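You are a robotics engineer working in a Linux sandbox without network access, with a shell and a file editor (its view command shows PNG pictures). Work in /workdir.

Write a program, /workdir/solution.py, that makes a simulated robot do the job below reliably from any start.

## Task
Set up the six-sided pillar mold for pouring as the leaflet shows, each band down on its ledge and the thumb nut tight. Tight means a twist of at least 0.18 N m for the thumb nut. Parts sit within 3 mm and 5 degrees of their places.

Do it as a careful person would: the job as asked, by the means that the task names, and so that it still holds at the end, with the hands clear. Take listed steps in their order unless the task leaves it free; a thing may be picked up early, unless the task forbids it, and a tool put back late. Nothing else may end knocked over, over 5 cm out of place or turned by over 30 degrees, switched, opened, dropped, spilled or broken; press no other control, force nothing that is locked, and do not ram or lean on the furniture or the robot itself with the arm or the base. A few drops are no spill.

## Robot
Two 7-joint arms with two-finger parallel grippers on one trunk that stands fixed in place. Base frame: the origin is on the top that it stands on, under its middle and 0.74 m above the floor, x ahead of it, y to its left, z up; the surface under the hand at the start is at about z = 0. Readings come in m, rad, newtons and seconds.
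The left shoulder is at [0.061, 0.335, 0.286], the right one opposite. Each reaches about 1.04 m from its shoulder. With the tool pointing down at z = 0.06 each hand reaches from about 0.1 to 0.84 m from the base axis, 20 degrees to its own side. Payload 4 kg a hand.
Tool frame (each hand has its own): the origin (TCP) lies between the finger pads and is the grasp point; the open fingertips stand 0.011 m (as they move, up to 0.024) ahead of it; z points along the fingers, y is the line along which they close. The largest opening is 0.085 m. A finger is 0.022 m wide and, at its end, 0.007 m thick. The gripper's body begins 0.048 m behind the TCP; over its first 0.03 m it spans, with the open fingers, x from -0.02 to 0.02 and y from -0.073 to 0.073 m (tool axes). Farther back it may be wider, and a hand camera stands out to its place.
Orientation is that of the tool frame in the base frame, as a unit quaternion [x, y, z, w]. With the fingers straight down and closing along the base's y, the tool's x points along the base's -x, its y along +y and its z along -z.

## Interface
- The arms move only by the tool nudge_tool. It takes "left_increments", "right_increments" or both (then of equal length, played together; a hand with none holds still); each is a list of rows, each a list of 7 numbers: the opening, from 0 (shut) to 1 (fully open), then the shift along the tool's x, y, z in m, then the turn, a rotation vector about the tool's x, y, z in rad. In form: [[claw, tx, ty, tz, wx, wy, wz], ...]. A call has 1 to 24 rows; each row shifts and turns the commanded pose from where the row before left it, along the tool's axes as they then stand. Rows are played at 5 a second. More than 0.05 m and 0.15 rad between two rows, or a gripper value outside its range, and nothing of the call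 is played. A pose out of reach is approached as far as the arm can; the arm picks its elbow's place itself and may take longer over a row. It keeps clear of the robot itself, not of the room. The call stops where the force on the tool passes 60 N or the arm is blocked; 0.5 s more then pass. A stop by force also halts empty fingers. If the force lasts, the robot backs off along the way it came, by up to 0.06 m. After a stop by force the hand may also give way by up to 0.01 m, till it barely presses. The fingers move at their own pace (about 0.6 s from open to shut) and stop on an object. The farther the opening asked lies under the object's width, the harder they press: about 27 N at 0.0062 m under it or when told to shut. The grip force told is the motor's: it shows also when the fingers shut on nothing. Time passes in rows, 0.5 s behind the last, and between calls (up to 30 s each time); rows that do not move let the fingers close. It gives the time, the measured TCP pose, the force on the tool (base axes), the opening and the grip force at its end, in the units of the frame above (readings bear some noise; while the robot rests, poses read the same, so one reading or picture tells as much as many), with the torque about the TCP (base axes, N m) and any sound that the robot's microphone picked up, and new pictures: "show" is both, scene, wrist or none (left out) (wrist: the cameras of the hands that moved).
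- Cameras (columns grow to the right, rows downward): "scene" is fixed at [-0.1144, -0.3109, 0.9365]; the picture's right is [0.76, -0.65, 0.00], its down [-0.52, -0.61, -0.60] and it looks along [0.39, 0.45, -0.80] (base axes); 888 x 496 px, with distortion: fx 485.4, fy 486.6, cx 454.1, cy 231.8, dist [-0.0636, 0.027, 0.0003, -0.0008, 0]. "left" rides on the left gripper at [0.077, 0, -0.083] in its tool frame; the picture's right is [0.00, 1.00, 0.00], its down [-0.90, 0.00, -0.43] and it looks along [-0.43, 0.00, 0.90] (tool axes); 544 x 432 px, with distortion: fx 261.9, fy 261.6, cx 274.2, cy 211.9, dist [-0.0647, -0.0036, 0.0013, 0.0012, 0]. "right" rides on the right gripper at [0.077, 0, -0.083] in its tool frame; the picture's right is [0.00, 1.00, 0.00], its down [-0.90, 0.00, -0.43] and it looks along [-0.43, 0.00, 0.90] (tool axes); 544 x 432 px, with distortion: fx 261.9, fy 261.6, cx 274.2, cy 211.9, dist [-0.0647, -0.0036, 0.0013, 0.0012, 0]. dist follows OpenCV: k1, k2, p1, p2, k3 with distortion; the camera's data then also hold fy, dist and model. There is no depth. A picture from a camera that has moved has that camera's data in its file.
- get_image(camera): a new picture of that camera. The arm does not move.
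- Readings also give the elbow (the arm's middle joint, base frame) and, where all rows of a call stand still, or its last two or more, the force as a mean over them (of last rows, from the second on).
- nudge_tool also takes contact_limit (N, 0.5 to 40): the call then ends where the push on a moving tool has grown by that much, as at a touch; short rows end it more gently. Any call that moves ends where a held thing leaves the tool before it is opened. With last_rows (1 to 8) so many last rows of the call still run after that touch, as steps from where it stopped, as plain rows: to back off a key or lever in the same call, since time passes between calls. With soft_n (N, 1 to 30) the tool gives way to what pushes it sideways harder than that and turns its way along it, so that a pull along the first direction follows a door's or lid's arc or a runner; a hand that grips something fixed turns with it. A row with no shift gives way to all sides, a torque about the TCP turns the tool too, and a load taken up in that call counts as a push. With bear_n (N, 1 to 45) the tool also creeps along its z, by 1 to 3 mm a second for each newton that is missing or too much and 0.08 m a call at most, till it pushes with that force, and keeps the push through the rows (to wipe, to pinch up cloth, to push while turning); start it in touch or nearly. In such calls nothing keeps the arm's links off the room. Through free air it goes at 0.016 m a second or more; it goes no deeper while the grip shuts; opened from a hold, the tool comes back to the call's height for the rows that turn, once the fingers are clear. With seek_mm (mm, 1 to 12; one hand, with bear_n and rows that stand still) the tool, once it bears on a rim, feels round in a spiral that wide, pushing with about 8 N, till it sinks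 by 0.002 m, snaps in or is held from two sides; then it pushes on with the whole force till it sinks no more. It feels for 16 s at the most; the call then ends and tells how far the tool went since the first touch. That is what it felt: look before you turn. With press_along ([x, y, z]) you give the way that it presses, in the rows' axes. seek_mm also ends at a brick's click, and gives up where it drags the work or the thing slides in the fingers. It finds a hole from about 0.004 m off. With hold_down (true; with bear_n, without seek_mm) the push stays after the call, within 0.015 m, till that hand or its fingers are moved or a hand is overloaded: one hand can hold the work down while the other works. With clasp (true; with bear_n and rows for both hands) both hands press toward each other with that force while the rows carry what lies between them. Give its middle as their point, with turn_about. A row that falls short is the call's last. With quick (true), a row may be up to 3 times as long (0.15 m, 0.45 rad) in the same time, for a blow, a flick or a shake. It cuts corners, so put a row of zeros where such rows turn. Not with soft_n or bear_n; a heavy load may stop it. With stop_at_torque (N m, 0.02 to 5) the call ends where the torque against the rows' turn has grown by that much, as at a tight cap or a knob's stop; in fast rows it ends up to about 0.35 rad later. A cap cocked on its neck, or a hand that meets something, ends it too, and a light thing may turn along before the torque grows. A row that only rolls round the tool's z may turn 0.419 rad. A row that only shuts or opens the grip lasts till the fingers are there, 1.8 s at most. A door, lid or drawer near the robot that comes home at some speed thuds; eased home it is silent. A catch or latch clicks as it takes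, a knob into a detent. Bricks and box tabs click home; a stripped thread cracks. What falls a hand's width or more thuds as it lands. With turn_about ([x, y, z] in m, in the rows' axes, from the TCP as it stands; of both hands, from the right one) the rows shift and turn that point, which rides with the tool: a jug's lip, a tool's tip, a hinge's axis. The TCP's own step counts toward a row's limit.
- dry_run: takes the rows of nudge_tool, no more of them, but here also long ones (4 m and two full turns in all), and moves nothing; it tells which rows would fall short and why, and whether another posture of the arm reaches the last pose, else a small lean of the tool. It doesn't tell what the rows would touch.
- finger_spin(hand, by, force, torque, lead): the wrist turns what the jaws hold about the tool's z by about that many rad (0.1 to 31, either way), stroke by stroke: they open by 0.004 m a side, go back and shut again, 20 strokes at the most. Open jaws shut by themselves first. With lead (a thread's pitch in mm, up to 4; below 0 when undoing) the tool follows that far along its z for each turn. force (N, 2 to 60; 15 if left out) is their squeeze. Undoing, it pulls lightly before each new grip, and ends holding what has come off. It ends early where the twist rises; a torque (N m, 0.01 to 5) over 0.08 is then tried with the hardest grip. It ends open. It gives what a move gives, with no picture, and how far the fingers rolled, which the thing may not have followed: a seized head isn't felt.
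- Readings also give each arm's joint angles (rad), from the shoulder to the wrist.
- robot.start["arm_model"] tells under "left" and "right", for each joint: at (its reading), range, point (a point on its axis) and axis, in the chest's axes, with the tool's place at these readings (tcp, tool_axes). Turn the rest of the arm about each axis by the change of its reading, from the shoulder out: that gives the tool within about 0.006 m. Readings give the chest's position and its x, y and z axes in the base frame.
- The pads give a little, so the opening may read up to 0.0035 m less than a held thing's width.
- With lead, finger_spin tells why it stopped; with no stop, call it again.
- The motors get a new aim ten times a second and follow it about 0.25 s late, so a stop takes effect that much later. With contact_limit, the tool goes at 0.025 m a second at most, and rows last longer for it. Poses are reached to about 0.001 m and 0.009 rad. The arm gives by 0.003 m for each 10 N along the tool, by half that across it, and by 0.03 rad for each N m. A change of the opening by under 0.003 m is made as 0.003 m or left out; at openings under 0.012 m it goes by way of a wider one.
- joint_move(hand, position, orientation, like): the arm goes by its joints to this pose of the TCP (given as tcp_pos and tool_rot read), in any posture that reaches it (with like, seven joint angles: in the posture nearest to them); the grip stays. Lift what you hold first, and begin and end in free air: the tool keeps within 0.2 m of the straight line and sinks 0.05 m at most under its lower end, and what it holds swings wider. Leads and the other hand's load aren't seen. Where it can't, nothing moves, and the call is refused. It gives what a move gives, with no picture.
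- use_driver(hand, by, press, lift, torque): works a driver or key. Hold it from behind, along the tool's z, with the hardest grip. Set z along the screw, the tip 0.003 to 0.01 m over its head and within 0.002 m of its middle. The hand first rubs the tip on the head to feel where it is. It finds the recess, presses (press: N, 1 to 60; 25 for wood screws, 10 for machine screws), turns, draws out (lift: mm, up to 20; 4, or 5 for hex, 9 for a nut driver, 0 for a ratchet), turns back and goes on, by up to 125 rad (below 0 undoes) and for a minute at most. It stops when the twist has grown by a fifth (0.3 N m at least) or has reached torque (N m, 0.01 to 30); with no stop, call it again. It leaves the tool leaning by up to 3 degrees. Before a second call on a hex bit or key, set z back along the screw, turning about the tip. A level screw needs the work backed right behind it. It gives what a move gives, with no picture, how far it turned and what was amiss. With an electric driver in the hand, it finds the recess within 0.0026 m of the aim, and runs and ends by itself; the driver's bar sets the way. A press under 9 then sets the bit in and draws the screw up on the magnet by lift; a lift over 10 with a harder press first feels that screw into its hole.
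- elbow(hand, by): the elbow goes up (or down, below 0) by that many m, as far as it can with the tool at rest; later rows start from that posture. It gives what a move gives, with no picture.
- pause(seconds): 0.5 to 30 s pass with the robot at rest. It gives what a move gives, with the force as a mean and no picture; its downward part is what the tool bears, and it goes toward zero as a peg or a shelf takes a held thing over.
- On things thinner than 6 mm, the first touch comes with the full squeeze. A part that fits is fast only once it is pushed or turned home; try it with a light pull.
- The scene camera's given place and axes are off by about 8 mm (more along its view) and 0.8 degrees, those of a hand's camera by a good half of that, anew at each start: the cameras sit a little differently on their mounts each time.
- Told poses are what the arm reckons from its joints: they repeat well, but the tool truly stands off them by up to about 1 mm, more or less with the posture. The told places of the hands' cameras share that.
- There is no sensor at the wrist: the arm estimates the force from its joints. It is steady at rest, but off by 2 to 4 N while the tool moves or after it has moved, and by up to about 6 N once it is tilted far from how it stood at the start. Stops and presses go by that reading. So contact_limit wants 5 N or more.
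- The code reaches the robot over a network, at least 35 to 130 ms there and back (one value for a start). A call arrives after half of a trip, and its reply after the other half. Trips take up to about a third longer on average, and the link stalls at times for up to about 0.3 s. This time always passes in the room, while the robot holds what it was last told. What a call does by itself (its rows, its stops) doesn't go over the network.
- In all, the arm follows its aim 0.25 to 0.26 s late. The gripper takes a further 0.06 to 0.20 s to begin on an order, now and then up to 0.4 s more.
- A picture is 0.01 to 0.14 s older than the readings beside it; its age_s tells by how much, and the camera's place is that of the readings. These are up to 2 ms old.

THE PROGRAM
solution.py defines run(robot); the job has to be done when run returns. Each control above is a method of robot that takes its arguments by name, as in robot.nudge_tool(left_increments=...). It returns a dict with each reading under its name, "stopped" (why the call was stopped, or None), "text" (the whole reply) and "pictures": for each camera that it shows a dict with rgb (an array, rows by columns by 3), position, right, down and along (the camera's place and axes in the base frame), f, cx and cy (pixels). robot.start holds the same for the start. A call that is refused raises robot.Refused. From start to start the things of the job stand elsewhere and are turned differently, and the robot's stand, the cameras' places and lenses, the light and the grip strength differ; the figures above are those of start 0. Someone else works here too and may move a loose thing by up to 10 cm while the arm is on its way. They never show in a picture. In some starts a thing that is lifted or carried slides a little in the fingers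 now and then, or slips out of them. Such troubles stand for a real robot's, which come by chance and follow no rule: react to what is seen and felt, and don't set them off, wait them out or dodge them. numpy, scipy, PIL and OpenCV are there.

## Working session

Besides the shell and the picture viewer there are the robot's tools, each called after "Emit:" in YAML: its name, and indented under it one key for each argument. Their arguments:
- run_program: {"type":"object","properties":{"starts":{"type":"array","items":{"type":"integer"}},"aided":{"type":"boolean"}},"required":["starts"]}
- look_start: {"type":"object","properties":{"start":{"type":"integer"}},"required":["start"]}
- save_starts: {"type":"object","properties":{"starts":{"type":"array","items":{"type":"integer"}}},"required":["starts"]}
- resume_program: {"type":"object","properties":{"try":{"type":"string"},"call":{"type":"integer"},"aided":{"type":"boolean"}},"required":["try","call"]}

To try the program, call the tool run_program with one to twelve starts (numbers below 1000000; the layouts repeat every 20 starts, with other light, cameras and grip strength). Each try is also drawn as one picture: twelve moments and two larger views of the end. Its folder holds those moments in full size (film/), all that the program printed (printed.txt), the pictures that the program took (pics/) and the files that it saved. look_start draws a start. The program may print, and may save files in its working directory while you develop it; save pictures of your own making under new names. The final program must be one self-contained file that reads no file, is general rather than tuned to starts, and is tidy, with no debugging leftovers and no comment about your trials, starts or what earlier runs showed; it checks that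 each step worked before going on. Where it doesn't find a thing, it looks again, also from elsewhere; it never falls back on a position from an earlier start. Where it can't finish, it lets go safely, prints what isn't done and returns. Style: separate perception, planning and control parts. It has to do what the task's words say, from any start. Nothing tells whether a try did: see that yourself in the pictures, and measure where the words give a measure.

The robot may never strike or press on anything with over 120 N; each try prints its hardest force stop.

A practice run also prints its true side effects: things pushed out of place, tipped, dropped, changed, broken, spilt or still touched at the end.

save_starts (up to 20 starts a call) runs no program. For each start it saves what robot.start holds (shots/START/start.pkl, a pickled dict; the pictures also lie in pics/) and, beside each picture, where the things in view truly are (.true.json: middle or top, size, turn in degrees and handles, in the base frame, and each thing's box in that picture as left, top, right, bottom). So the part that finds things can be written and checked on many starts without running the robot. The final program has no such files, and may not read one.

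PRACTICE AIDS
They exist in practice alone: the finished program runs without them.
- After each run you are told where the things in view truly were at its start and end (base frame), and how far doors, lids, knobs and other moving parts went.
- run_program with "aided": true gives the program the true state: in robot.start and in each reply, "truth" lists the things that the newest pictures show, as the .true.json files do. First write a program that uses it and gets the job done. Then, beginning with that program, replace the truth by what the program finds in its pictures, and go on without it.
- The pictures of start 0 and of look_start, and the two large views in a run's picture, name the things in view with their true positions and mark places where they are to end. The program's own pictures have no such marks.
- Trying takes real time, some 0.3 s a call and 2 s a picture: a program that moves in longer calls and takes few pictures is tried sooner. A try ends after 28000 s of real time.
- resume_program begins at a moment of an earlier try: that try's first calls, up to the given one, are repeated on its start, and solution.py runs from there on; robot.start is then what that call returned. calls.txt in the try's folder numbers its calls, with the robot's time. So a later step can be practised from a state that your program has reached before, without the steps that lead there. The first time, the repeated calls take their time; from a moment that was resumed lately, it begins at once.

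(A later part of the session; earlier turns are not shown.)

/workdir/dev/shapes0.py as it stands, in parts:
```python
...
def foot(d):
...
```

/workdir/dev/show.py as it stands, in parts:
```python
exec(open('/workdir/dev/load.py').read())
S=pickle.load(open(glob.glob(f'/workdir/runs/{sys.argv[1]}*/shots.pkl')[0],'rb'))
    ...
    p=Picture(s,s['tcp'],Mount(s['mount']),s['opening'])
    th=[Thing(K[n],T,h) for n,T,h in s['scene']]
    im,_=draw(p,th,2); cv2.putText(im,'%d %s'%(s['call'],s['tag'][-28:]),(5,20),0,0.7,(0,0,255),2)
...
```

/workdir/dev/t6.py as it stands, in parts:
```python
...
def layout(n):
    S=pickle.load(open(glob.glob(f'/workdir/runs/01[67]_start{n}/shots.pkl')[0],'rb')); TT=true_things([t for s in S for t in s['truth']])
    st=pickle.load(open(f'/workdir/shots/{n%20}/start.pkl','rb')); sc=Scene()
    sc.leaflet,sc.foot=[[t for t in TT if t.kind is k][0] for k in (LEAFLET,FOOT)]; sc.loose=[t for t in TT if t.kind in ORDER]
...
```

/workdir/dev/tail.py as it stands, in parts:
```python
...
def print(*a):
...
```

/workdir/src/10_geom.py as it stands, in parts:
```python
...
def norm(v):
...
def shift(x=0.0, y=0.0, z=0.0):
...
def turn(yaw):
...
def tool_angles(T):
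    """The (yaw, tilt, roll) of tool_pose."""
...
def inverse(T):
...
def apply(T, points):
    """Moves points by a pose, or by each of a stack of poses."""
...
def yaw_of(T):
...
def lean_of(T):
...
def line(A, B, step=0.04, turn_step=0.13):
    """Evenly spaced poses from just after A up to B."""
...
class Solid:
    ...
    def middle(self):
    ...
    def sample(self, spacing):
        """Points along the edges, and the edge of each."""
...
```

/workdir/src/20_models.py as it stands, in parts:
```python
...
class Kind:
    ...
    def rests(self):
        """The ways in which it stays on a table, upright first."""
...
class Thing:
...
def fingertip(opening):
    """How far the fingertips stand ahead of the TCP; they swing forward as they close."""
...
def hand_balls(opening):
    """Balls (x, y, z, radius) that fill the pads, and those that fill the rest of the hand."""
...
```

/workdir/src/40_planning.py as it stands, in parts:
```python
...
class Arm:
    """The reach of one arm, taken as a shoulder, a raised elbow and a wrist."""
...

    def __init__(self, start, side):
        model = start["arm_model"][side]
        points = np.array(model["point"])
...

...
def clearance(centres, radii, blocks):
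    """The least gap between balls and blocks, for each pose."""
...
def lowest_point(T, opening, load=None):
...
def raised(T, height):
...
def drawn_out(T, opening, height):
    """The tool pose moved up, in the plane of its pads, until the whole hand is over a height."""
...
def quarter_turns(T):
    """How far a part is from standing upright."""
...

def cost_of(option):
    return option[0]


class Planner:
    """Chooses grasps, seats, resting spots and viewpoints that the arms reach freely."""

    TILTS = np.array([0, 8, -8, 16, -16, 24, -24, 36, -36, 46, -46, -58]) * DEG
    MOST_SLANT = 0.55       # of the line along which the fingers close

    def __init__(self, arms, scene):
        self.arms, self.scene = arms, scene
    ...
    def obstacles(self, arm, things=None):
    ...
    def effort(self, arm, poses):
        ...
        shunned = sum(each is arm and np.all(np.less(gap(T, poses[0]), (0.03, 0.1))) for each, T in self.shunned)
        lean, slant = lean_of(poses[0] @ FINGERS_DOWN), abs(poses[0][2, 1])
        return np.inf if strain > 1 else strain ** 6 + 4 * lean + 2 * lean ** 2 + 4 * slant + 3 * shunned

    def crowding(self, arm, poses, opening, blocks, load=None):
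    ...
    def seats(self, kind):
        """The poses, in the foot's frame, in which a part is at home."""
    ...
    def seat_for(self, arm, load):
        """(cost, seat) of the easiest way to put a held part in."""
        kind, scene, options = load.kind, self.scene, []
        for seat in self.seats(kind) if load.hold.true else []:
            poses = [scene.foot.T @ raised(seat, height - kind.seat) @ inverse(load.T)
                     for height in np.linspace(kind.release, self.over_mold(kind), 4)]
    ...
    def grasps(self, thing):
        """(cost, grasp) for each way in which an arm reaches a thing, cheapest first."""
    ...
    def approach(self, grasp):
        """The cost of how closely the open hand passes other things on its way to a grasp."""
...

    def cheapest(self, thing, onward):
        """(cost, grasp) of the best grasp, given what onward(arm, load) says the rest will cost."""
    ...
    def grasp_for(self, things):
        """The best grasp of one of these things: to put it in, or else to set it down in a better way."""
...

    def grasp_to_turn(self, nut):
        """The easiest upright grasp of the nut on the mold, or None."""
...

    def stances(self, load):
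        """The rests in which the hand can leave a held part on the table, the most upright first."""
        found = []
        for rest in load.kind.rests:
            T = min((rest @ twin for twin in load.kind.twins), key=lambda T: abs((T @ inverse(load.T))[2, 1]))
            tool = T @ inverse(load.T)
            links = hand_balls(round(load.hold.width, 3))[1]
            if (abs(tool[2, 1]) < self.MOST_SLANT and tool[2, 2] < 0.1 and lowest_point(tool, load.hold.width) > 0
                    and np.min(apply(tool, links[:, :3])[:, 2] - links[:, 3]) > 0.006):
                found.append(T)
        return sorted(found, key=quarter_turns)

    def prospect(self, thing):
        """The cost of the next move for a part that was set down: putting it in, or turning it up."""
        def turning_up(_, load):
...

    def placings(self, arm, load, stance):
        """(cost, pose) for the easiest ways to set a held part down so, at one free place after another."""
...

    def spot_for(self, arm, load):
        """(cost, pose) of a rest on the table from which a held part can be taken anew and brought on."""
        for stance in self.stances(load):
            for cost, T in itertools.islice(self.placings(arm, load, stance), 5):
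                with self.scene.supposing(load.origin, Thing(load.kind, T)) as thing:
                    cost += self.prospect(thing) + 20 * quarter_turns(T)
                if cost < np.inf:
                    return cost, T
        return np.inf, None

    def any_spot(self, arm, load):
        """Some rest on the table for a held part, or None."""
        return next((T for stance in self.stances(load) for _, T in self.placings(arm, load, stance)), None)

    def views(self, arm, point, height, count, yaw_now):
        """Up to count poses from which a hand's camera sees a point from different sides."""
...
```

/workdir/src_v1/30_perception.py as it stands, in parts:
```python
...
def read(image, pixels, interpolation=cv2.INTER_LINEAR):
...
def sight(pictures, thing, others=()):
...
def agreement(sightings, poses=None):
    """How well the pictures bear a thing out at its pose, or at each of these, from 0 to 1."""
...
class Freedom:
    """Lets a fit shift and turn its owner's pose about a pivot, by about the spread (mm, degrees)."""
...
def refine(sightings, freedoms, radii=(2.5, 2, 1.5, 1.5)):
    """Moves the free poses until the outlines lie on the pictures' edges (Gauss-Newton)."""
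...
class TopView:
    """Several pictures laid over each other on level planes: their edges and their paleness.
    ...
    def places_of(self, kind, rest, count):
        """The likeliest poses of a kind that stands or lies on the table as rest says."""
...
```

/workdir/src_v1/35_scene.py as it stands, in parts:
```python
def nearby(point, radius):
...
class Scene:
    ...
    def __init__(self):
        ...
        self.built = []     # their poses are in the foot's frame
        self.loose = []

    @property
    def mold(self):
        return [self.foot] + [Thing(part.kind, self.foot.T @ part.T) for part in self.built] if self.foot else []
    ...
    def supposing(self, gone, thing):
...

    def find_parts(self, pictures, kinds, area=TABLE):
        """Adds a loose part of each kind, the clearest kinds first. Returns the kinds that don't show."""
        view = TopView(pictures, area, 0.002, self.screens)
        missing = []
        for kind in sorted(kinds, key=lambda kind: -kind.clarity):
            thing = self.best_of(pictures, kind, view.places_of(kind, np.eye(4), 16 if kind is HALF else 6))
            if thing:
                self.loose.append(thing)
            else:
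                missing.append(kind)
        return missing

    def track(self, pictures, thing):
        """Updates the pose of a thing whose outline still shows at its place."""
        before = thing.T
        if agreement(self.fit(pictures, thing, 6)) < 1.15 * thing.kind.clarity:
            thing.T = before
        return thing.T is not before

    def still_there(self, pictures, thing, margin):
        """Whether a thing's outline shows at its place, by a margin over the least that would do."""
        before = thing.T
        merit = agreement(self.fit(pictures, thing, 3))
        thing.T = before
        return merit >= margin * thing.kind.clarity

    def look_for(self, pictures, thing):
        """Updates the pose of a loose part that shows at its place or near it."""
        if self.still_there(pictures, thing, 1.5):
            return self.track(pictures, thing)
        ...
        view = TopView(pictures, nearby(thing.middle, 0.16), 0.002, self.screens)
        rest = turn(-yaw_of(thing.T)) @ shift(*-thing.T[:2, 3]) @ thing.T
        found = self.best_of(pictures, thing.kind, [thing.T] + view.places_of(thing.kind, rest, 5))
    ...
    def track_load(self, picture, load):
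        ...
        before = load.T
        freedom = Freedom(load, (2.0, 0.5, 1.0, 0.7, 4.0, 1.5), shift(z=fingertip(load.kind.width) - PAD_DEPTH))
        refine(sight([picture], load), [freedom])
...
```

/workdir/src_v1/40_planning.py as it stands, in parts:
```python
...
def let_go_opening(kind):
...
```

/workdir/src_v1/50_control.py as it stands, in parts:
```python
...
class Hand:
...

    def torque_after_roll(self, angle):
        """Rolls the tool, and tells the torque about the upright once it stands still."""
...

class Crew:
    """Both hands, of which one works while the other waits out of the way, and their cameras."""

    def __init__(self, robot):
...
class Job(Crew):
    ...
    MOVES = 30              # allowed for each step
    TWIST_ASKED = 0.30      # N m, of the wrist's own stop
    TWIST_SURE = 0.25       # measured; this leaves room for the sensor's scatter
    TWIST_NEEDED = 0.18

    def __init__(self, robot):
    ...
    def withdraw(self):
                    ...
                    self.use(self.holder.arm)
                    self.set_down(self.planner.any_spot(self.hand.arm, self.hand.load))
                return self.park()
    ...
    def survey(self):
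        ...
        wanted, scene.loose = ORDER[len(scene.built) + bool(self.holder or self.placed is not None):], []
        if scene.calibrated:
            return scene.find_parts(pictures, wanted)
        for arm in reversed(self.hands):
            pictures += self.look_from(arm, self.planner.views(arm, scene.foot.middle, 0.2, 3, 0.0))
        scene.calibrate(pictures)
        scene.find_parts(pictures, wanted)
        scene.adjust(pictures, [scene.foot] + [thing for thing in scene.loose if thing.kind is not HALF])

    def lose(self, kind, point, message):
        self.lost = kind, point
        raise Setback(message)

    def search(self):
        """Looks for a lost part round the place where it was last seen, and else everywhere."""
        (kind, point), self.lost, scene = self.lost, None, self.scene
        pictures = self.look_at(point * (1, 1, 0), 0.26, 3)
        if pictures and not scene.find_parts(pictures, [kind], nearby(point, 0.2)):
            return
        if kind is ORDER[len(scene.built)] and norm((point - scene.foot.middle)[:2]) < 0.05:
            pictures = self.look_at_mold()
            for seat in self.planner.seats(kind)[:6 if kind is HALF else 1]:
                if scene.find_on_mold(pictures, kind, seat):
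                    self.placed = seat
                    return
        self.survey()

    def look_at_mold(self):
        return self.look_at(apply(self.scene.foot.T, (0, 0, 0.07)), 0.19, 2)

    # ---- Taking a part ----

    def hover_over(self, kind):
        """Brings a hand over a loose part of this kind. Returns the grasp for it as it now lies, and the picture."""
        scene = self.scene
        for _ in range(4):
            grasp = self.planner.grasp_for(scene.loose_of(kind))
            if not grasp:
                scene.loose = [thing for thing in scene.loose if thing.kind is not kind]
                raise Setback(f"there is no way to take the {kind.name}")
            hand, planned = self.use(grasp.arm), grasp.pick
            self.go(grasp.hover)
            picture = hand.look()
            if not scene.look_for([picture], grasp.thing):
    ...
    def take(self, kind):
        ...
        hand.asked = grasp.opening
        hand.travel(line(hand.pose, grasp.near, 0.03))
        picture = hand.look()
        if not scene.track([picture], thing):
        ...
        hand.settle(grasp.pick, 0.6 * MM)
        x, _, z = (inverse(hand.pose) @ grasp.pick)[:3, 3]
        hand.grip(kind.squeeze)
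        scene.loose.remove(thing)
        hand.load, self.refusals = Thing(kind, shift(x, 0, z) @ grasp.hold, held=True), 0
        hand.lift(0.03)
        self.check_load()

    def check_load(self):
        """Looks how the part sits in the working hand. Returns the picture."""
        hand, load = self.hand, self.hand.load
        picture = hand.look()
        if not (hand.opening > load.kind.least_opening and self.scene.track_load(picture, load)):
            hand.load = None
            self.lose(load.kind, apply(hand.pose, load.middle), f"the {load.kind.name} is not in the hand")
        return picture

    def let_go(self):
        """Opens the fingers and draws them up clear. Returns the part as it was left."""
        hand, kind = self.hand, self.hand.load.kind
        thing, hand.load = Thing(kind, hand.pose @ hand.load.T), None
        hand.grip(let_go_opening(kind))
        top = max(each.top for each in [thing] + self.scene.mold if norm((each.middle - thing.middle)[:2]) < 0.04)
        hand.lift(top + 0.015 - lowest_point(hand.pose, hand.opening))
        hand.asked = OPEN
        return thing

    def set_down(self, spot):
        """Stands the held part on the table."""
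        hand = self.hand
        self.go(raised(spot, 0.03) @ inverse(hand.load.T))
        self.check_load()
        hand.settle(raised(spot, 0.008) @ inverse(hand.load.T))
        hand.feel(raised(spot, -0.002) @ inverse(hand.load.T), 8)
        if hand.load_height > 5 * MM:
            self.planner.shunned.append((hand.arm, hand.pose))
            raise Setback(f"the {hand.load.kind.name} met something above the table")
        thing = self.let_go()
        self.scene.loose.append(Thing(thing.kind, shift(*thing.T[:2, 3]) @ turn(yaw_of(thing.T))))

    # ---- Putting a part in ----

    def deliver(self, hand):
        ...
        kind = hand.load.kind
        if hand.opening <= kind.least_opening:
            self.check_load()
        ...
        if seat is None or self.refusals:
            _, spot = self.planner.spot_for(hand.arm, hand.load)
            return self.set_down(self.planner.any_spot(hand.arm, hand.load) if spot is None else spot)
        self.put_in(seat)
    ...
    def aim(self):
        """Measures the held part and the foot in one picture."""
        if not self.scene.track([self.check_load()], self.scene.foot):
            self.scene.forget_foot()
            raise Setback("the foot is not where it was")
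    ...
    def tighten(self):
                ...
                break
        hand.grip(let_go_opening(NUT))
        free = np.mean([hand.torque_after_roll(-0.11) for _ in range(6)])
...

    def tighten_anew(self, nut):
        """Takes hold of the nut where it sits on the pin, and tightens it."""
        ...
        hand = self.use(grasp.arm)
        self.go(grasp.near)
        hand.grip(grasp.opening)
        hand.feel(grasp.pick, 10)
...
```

```bash
cd /workdir && cat > dev/ed.py <<'E'
def edit(path, *pairs):
    path='/workdir/'+path; s=open(path).read()
    for a,b in pairs:
        assert s.count(a)==1,(path,a,s.count(a))
        s=s.replace(a,b)
    open(path,'w').write(s)
def between(path,a,b,new):
    path='/workdir/'+path; s=open(path).read()
    assert s.count(a)==1,(a,s.count(a))
    i=s.index(a); j=s.index(b,i+1) if b else len(s)
    open(path,'w').write(s[:i]+new+s[j:])
E
python - <<'E'
exec(open('/workdir/dev/ed.py').read())
between('src/40_planning.py','    def stances(self, load):','    def prospect(','''    def stances(self, load):
        """The rests in which the hand can leave a held part on the table, the most upright first."""
        links, found = hand_balls(round(load.hold.width, 3))[1], []
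        for rest in load.kind.rests:
            options = []
            for T in (rest @ twin for twin in load.kind.twins):
                tool = T @ inverse(load.T)
                if (abs(tool[2, 1]) < self.MOST_SLANT and tool[2, 2] < 0.1 and lowest_point(tool, load.hold.width) > 0
                        and np.min(apply(tool, links[:, :3])[:, 2] - links[:, 3]) > 0.006):
                    options.append((2 * abs(tool[2, 1]) + tool[2, 2], T))
            found += [min(options, key=cost_of)[1]] if options else []
        return sorted(found, key=quarter_turns)

''')
edit('src/40_planning.py',("cost += self.prospect(thing) + 20 * quarter_turns(T)","cost += self.prospect(thing) + 20 * (quarter_turns(T) >= max(1, quarter_turns(load.origin.T)))"))
edit('src/35_scene.py',("fingertip(load.kind.width)","fingertip(load.hold.width)"))
between('src/35_scene.py','    def find_parts(','    def track(self','''    def find_parts(self, pictures, kinds, area=TABLE):
        """Adds a loose part of each kind, the clearest kinds first. Returns the parts that were found."""
        view, known = TopView(pictures, area, 0.002, self.screens), len(self.loose)
        for kind in sorted(kinds, key=lambda kind: -kind.clarity):
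            places = view.places_of(kind, np.eye(4), 16 if kind is HALF else 6)
            thing = None if kind in self.fallen else self.best_of(pictures, kind, places)
            if not thing and self.fallen:
                thing = self.best_of(pictures, kind, places + [T for rest in kind.rests[1:]
                                                              for T in view.places_of(kind, rest, 4)])
            self.loose += [thing] if thing else []
        return self.loose[known:]

    def settle_pose(self, pictures, thing):
        """Lets a fallen part lean as the pictures show it, if they show that clearly."""
        level, others = thing.T, self.others(thing)
        merit = agreement(sight(pictures, thing, others))
        for radii in ((5, 4, 3, 3), (2.5, 2, 1.5, 1.5)):
            refine(sight(pictures, thing, others), [Freedom(thing, (4, 4, 4, 6, 6, 6), shift(*thing.middle))], radii)
        if agreement(sight(pictures, thing, others)) < merit + 0.06:
            thing.T = level

    def drop_strays(self, pictures, point, radius):
        """Takes the loose parts round a point that no longer show at their places off the list. Returns their kinds."""
        strays = [thing for thing in self.loose
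                  if norm((thing.middle - point)[:2]) < radius and not self.still_there(pictures, thing, 1.0)]
        self.loose = [thing for thing in self.loose if thing not in strays]
        return [thing.kind for thing in strays]

''')
edit('src/35_scene.py',("        self.loose = []\n\n","        self.loose = []\n        self.fallen = set() # the kinds that may no longer stand upright\n\n"),
 ("rest = turn(-yaw_of(thing.T)) @ shift(*-thing.T[:2, 3]) @ thing.T","rest = shift(*-thing.T[:2, 3]) @ thing.T if thing.T[2, 2] > 0.99 else shift(*-thing.middle[:2]) @ thing.T"))

between('src/50_control.py','    def lose(self','    def look_at_mold','''    def lose(self, kind, point, message):
        self.lost = kind, point
        self.scene.fallen.add(kind)
        raise Setback(message)

    def search(self):
        """Looks for a lost part round the place where it was last seen, and else everywhere."""
        (kind, point), self.lost, scene = self.lost, None, self.scene
        if norm((point - scene.foot.middle)[:2]) < 0.04:
            pictures = self.look_at_mold()
            for seat in self.planner.seats(kind)[:6 if kind is HALF else 1]:
                if scene.find_on_mold(pictures, kind, seat):
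                    self.placed = seat
                    return
        pictures = self.look_at(point * (1, 1, 0), 0.28, 4)
        wanted = [kind] + scene.drop_strays(pictures, point, 0.18)
        scene.fallen.update(wanted)
        found = scene.find_parts(pictures, wanted, nearby(point, 0.2)) if pictures else []
        if not all([self.look_closely(thing) for thing in found]) or len(found) < len(wanted):
            self.survey()

    def look_closely(self, thing):
        """Finds out from close by how a part lies that may have fallen. Returns whether it is there."""
        scene = self.scene
        pictures = self.look_at(thing.middle, 0.18, 3)
        if not pictures:
            return True
        scene.loose.remove(thing)
        found = scene.find_parts(pictures, [thing.kind], nearby(thing.middle, 0.09))
        for thing in found:
            scene.settle_pose(pictures, thing)
        return bool(found)

''')
edit('src/50_control.py',
 ("""        if scene.calibrated:
            return scene.find_parts(pictures, wanted)
""","""        if scene.calibrated:
            scene.fallen.add(ORDER[len(scene.built)])
            for thing in scene.find_parts(pictures, wanted):
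                if thing.kind in scene.fallen or quarter_turns(thing.T):
                    self.look_closely(thing)
            return
"""),
 ("self.go(grasp.hover)","self.go(grasp.overlook)"),
 ("        hand.travel(line(hand.pose, grasp.near, 0.03))\n","        self.go(grasp.near)\n"),
 ("""                    self.set_down(self.planner.any_spot(self.hand.arm, self.hand.load))""","""                    self.set_down(None)"""),
 ("""            return self.set_down(self.planner.any_spot(hand.arm, hand.load) if spot is None else spot)""","""            return self.set_down(spot)"""),
 ("""            _, spot = self.planner.spot_for(hand.arm, hand.load)
            return self.set_down(spot)""","""            return self.set_down(self.planner.spot_for(hand.arm, hand.load)[1])"""),
 ("hand.opening <= kind.least_opening","hand.opening <= hand.load.hold.least_opening"),
 ("""        if not self.scene.track([self.check_load()], self.scene.foot):
""","""        picture, seen = self.check_load()
        if not seen:
            self.refusals += 1
            raise Setback(f"the {self.hand.load.kind.name} does not show between the fingers")
        if not self.scene.track([picture], self.scene.foot):
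"""),
)
between('src/50_control.py','        x, _, z = (inverse(hand.pose) @ grasp.pick)','    # ---- Putting a part in','''        x, _, z = (inverse(hand.pose) @ grasp.pick)[:3, 3]
        hold = grasp.load.hold
        hand.grip(0.0)
        if not hold.least_opening < hand.opening < hold.width + 0.004:
            self.planner.shunned.append((hand.arm, grasp.pick))
            scene.loose.remove(thing)
            hand.grip(grasp.opening)
            self.lose(kind, thing.middle, f"the fingers did not close on the {kind.name} as they should")
        scene.loose.remove(thing)
        hand.load, self.refusals = Thing(kind, shift(x, 0, z) @ grasp.load.T, hold, thing), 0
        hand.lift(0.03)
        self.check_load()

    def check_load(self):
        """Looks how the part sits in the working hand. Returns the picture, and whether the part shows in it."""
        hand, load = self.hand, self.hand.load
        picture = hand.look()
        if hand.opening <= load.hold.least_opening:
            hand.load = None
            self.lose(load.kind, apply(hand.pose, load.middle), f"the {load.kind.name} is not in the hand")
        return picture, self.scene.track_load(picture, load)

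    def let_go(self):
        """Opens the fingers and draws them up clear."""
        hand, load = self.hand, self.hand.load
        thing, hand.load = Thing(load.kind, hand.pose @ load.T), None
        hand.grip(load.hold.let_go_opening)
        top = max(each.top for each in [thing] + self.scene.mold if norm((each.middle - thing.middle)[:2]) < 0.04)
        hand.follow(line(hand.pose, drawn_out(hand.pose, hand.opening, top + 0.015), 0.015))
        hand.asked = OPEN

    def set_down(self, spot):
        """Leaves the held part on the table in this pose, or else in any."""
        hand, load = self.hand, self.hand.load
        spot = self.planner.any_spot(hand.arm, load) if spot is None else spot
        if spot is None:
            raise Setback(f"there is no place for the {load.kind.name}")
        try:
            self.go(raised(spot, 0.03) @ inverse(load.T))
            self.check_load()
            hand.settle(raised(spot, 0.008) @ inverse(load.T), 0.6 * MM)
            hand.feel(raised(spot, -0.003) @ inverse(load.T), 8)
            if apply(hand.pose, load.middle)[2] > Thing(load.kind, spot).middle[2] + 0.006:
                raise Setback(f"the {load.kind.name} met something above the table")
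        except Setback:
            self.planner.shunned.append((hand.arm, spot @ inverse(load.T)))
            raise
        self.let_go()
        self.scene.loose.append(Thing(load.kind, spot))

''')
between('src/50_control.py','        hand.grip(let_go_opening(NUT))','    def tighten_anew','''        hand.grip(NUT.holds[0].let_go_opening)
        free = np.mean([hand.torque_after_roll(-0.12) for _ in range(8)])
        hand.grip(0.0)
        hand.torque_after_roll(0.12, bear_n=self.STEADYING)
        twists = []
        while len(twists) < 4 or len(twists) < 7 and np.mean(twists[-4:]) < self.TWIST_ASKED:
            twists.append(hand.torque_after_roll(0.12, bear_n=self.STEADYING) - free)
        self.twist = np.mean(twists)
        print(f"Twist on the nut: {self.twist:.2f} N m.", free, np.array(twists))

''')
between('src/50_control.py','    def torque_after_roll','\n\nclass Crew','''    def torque_after_roll(self, angle, **options):
        """Rolls the tool, and tells the torque about the upright at the end of that."""
        self.play([turn(angle / 2)] * 2, **options)
        return self.reading("torque")[2]
''')
between('src/50_control.py','    TWIST_ASKED = 0.30','\n    def __init__','''    TWIST_ASKED = 0.30      # N m
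    TWIST_NEEDED = 0.21     # the task's 0.18 and the scatter of the mean reading
    STEADYING = 7.0         # N; pressing down keeps the foot from turning with the nut
''')
edit('src/50_control.py',("self.twist = np.mean(twists)","self.twist = np.mean(twists[-5:])"))
E
sed -i 's/Thing(K\[n\],T,h) for/Thing(K[n],T,K[n].holds[0] if h else None) for/' dev/show.py
cat > dev/t7.py <<'E'
exec(open('/workdir/dev/load.py').read())
n=int(sys.argv[1]); rng=np.random.default_rng(n)
st=pickle.load(open(f'/workdir/shots/{n%20}/start.pkl','rb'))
arms=[Arm(st,s) for s in('left','right')]
_,_,th=survey(100+n%20)
for kind in (PIN,SEAL,HALF,WIDE_BAND,CAP,NUT):
  for ri,rest in enumerate(kind.rests[1:]):
    sc=Scene(); sc.leaflet=[t for t in th if t.kind is LEAFLET][0]; sc.foot=[t for t in th if t.kind is FOOT][0]
    i=ORDER.index(kind); pl=Planner(arms,sc)
    for k in ORDER[:i]: sc.built.append(Thing(k,pl.seats(k)[0]))
    sc.loose=[t for t in th if t.kind in ORDER[i+1:] and t.kind is not kind]
    while True:
        t=Thing(kind,shift(*sc.foot.T[:2,3]+rng.uniform(-.2,.2,2))@turn(rng.uniform(0,6.3))@rest)
        pts=apply(t.T,kind.solid.sample(0.01)[0])
        if clearance(pts[None],0,pl.obstacles(arms[0]))[0]>0.002 and t.middle[0]>0.1: break
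    sc.loose.append(t); out=[]; t0=time.time(); at=np.round(t.middle[:2],2)
    for step in range(6):
        g=pl.grasp_for([t])
        if not g: out.append('NONE'); break
        sc.loose.remove(t)
        a=np.round(tool_angles(g.pick)/DEG)[1:]
        if pl.seat_for(g.arm,g.load)[1] is not None: out.append('%s seat'%a); break
        c,T=pl.spot_for(g.arm,g.load); t=Thing(kind,T); sc.loose.append(t)
        out.append('%s%d %s->%s q%d'%(g.arm.side[0],kind.holds.index(g.load.hold),a,np.round(tool_angles(T@inverse(g.load.T))/DEG)[1:],quarter_turns(T)))
    print(kind.name,ri+1,at,' | '.join(out),'%.0fs'%(time.time()-t0),flush=True)
E
export OMP_NUM_THREADS=1; (timeout 560 python dev/t7.py 2 > /tmp/a.txt 2>&1 &) ; timeout 560 python dev/t7.py 5 > /tmp/b.txt 2>&1; cat /tmp/a.txt /tmp/b.txt
```

```text
wick pin 1 [0.23 0.06] r0 [24. 30.]->[-77.   0.] q0 | [0. 0.] seat 16s
seal 1 [ 0.27 -0.15] l3 [0. 0.]->[0. 0.] q1 | r3 [36.  0.]->[-62.   0.] q0 | [0. 0.] seat 87s
seal 2 [0.45 0.21] r4 [-46.   0.]->[36.  0.] q1 | r4 [36. -0.]->[-62.   0.] q0 | [0. 0.] seat 100s
mold half 1 [ 0.35 -0.1 ] l3 [36.  0.]->[-57.   0.] q0 | [0. 0.] seat 27s
mold half 2 [0.4  0.18] NONE 0s
mold half 3 [0.32 0.19] l1 [ 16. -30.]->[16. 30.] q1 | l3 [-46.   0.]->[47.  0.] q0 | [0. 0.] seat 27s
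mold half 4 [0.27 0.18] l2 [ 46. -30.]->[-47.   0.] q0 | [0. 0.] seat 1s
mold half 5 [0.37 0.18] l4 [36.  0.]->[-51.   0.] q1 | r3 [36.  0.]->[-57.   0.] q0 | [0. 0.] seat 41s
wick pin 1 [ 0.14 -0.34] NONE 1s
seal 1 [ 0.38 -0.1 ] l3 [-58.   0.]->[40.  0.] q0 | [0. 0.] seat 57s
seal 2 [0.15 0.03] l4 [24.  0.]->[-58.  -0.] q1 | r4 [36. -0.]->[-62.   0.] q0 | [0. 0.] seat 81s
mold half 1 [ 0.31 -0.2 ] r3 [46.  0.]->[-47.   0.] q0 | [0. 0.] seat 29s
mold half 2 [ 0.25 -0.33] NONE 0s
mold half 3 [ 0.25 -0.01] r1 [-36. -30.]->[57.  0.] q0 | [0. 0.] seat 9s
mold half 4 [ 0.33 -0.01] l2 [-16.  30.]->[77.  0.] q0 | [0. 0.] seat 5s
mold half 5 [ 0.26 -0.36] r4 [46.  0.]->[-41.   0.] q1 | l4 [-46.   0.]->[47.  0.] q0 | [0. 0.] seat 38s
wide band 1 [ 0.15 -0.28] NONE 43s
```

```bash
cd /workdir && pkill -f t7.py; python - <<'E'
exec(open('/workdir/dev/ed.py').read())
edit('src/40_planning.py',
('''        lean, slant = lean_of(poses[0] @ FINGERS_DOWN), abs(poses[0][2, 1])
        return np.inf if strain > 1 else strain ** 6 + 4 * lean + 2 * lean ** 2 + 4 * slant + 3 * shunned
''','''        return np.inf if strain > 1 else strain ** 6 + awkwardness(poses[0]) + 3 * shunned
'''),
('def cost_of(option):','''def awkwardness(T):
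    """The cost of a tool pose that leans, or whose fingers close along a slant."""
    lean = lean_of(T @ FINGERS_DOWN)
    return 4 * lean + 2 * lean ** 2 + 4 * abs(T[2, 1])


def cost_of(option):'''))
between('src/40_planning.py','    def cheapest(','    def grasp_to_turn','''    def cheapest(self, thing, onward, at_least=lambda load: 0.0):
        """(cost, grasp) of the best grasp, given what onward(arm, load) says the rest will cost."""
        best = (np.inf, None)
        options = [(cost + at_least(grasp.load), cost, grasp) for cost, grasp in self.grasps(thing)]
        for bound, cost, grasp in sorted(options, key=cost_of):
            if bound >= best[0]:
                break
            crowding = self.approach(grasp)
            if bound + crowding < best[0]:
                best = min(best, (cost + crowding + onward(grasp.arm, grasp.load)[0], grasp), key=cost_of)
        return best

    def grasp_for(self, things):
        """The best grasp of one of these things: to put it in, or else to set it down in a better way."""
        def setting_down(load):
            return min((cost for cost, _ in self.stances(load)), default=np.inf) + 0.8

        _, grasp = min((self.cheapest(thing, self.seat_for) for thing in things), key=cost_of)
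        return grasp or min((self.cheapest(thing, self.spot_for, setting_down) for thing in things), key=cost_of)[1]

''')
between('src/40_planning.py','    def stances(self, load):','    def placings','''    def stances(self, load):
        """(cost, rest) for the ways in which the hand can leave a held part on the table, cheapest first."""
        links, found = hand_balls(round(load.hold.width, 3))[1], []
        for rest in load.kind.rests:
            options = []
            for T in (rest @ twin for twin in load.kind.twins):
                tool = T @ inverse(load.T)
                if (abs(tool[2, 1]) < self.MOST_SLANT and tool[2, 2] < 0.1 and lowest_point(tool, load.hold.width) > 0
                        and np.min(apply(tool, links[:, :3])[:, 2] - links[:, 3]) > 0.006):
                    options.append((awkwardness(tool) + self.TURNING * quarter_turns(T), T))
            found += [min(options, key=cost_of)] if options else []
        return sorted(found, key=cost_of)

    def leads_on(self, thing):
        """Whether a part that was set down could next be put in, or be turned nearer to upright."""
        def onward(grasp):
            if quarter_turns(thing.T):
                return any(quarter_turns(T) < quarter_turns(thing.T) for _, T in self.stances(grasp.load))
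            return self.seat_for(grasp.arm, grasp.load)[1] is not None

        return any(onward(grasp) and self.approach(grasp) < np.inf for _, grasp in self.grasps(thing))

''')
between('src/40_planning.py','    def spot_for(self','    def views(','''    def spot_for(self, arm, load):
        """(cost, pose) of a rest on the table from which a held part can be taken anew and brought on."""
        for _, stance in self.stances(load):
            for cost, T in itertools.islice(self.placings(arm, load, stance), 5):
                with self.scene.supposing(load.origin, Thing(load.kind, T)) as thing:
                    if self.leads_on(thing):
                        return cost + self.TURNING * quarter_turns(T), T
        return np.inf, None

    def any_spot(self, arm, load):
        """Some rest on the table for a held part, or None."""
        return next((T for _, stance in self.stances(load) for _, T in self.placings(arm, load, stance)), None)

''')
edit('src/40_planning.py',("    MOST_SLANT = 0.55       # of the line along which the fingers close\n","    MOST_SLANT = 0.55       # of the line along which the fingers close\n    TURNING = 20.0          # the cost of each quarter turn that a part still needs\n"),
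("        for seat in self.seats(kind) if load.hold.true else []:\n","        for seat in self.seats(kind) if load.hold.true else []:\n"))
E
export OMP_NUM_THREADS=1; (timeout 560 python dev/t7.py 3 > /tmp/a.txt 2>&1 &) ; timeout 560 python dev/t7.py 6 > /tmp/b.txt 2>&1; sleep 5; cat /tmp/a.txt /tmp/b.txt
```

```text
wick pin 1 [ 0.43 -0.27] r6 [24.  0.]->[-76.   0.] q0 | [0. 0.] seat 2s
seal 1 [ 0.39 -0.24] r0 [36. 30.]->[-64.   0.] q0 | [0. 0.] seat 1s
seal 2 [ 0.47 -0.19] r5 [0. 0.]->[0. 0.] q2 | r5 [36.  0.]->[-46.  -0.] q1 | l5 [46. -0.]->[-52.   0.] q0 | [0. 0.] seat 4s
mold half 1 [ 0.5  -0.29] r4 [24.  0.]->[-69.   0.] q0 | [0. 0.] seat 1s
mold half 2 [0.28 0.03] NONE 0s
mold half 3 [ 0.25 -0.02] r1 [-36. -30.]->[57.  0.] q0 | [0. 0.] seat 1s
mold half 4 [ 0.27 -0.01] r2 [ 16. -30.]->[-77.   0.] q0 | [0. 0.] seat 1s
mold half 5 [0.42 0.06] r4 [-46.   0.]->[41. -0.] q1 | l4 [24.  0.]->[-69.   0.] q0 | [0. 0.] seat 2s
wide band 1 [ 0.34 -0.27] NONE 58s
wide band 2 [0.28 0.04] r4 [0. 0.]->[0. 0.] q2 | r3 [0. 0.]->[0. 0.] q2 | r3 [0. 0.]->[0. 0.] q2 | r3 [0. 0.]->[0. 0.] q2 | r3 [0. 0.]->[0. 0.] q2 | r3 [0. 0.]->[0. 0.] q2 282s
centering cap 1 [ 0.47 -0.16] NONE 14s
centering cap 2 [ 0.42 -0.22] r5 [0. 0.]->[0. 0.] q2 | r4 [0. 0.]->[0. 0.] q2 | r3 [0. 0.]->[0. 0.] q2 | r5 [0. 0.]->[0. 0.] q2 | r4 [0. 0.]->[0. 0.] q2 | r3 [0. 0.]->[0. 0.] q2 177s
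thumb nut 1 [ 0.24 -0.11] r5 [36. -8.]->[-54.   0.] q0 | [0. 0.] seat 2s
wick pin 1 [0.5  0.02] r6 [36.  0.]->[-64.   0.] q0 | [0. 0.] seat 2s
seal 1 [ 0.62 -0.24] r0 [36. 30.]->[-64.   0.] q0 | [0. 0.] seat 1s
seal 2 [ 0.4  -0.35] l5 [-46.   0.]->[36.  0.] q1 | r5 [36. -0.]->[-62.   0.] q0 | [0. 0.] seat 2s
mold half 1 [ 0.66 -0.35] r4 [-46.   0.]->[47. -0.] q0 | [0. 0.] seat 1s
mold half 2 [ 0.4 -0.3] NONE 0s
mold half 3 [ 0.69 -0.32] r1 [-46. -30.]->[47.  0.] q0 | [0. 0.] seat 1s
mold half 4 [ 0.74 -0.26] l2 [-58.  30.]->[35.  0.] q0 | [0. 0.] seat 1s
mold half 5 [ 0.49 -0.25] r4 [0. 0.]->[0. 0.] q2 | r4 [16.  0.]->[-71.   0.] q1 | l3 [-36.   0.]->[57.  0.] q0 | [0. 0.] seat 3s
wide band 1 [ 0.71 -0.35] NONE 37s
wide band 2 [ 0.63 -0.05] r3 [0. 0.]->[0. 0.] q2 | r3 [0. 0.]->[0. 0.] q2 | r3 [0. 0.]->[0. 0.] q2 | r3 [0. 0.]->[0. 0.] q2 | r3 [0. 0.]->[0. 0.] q2 | r3 [0. 0.]->[0. 0.] q2 231s
centering cap 1 [ 0.41 -0.27] NONE 57s
```

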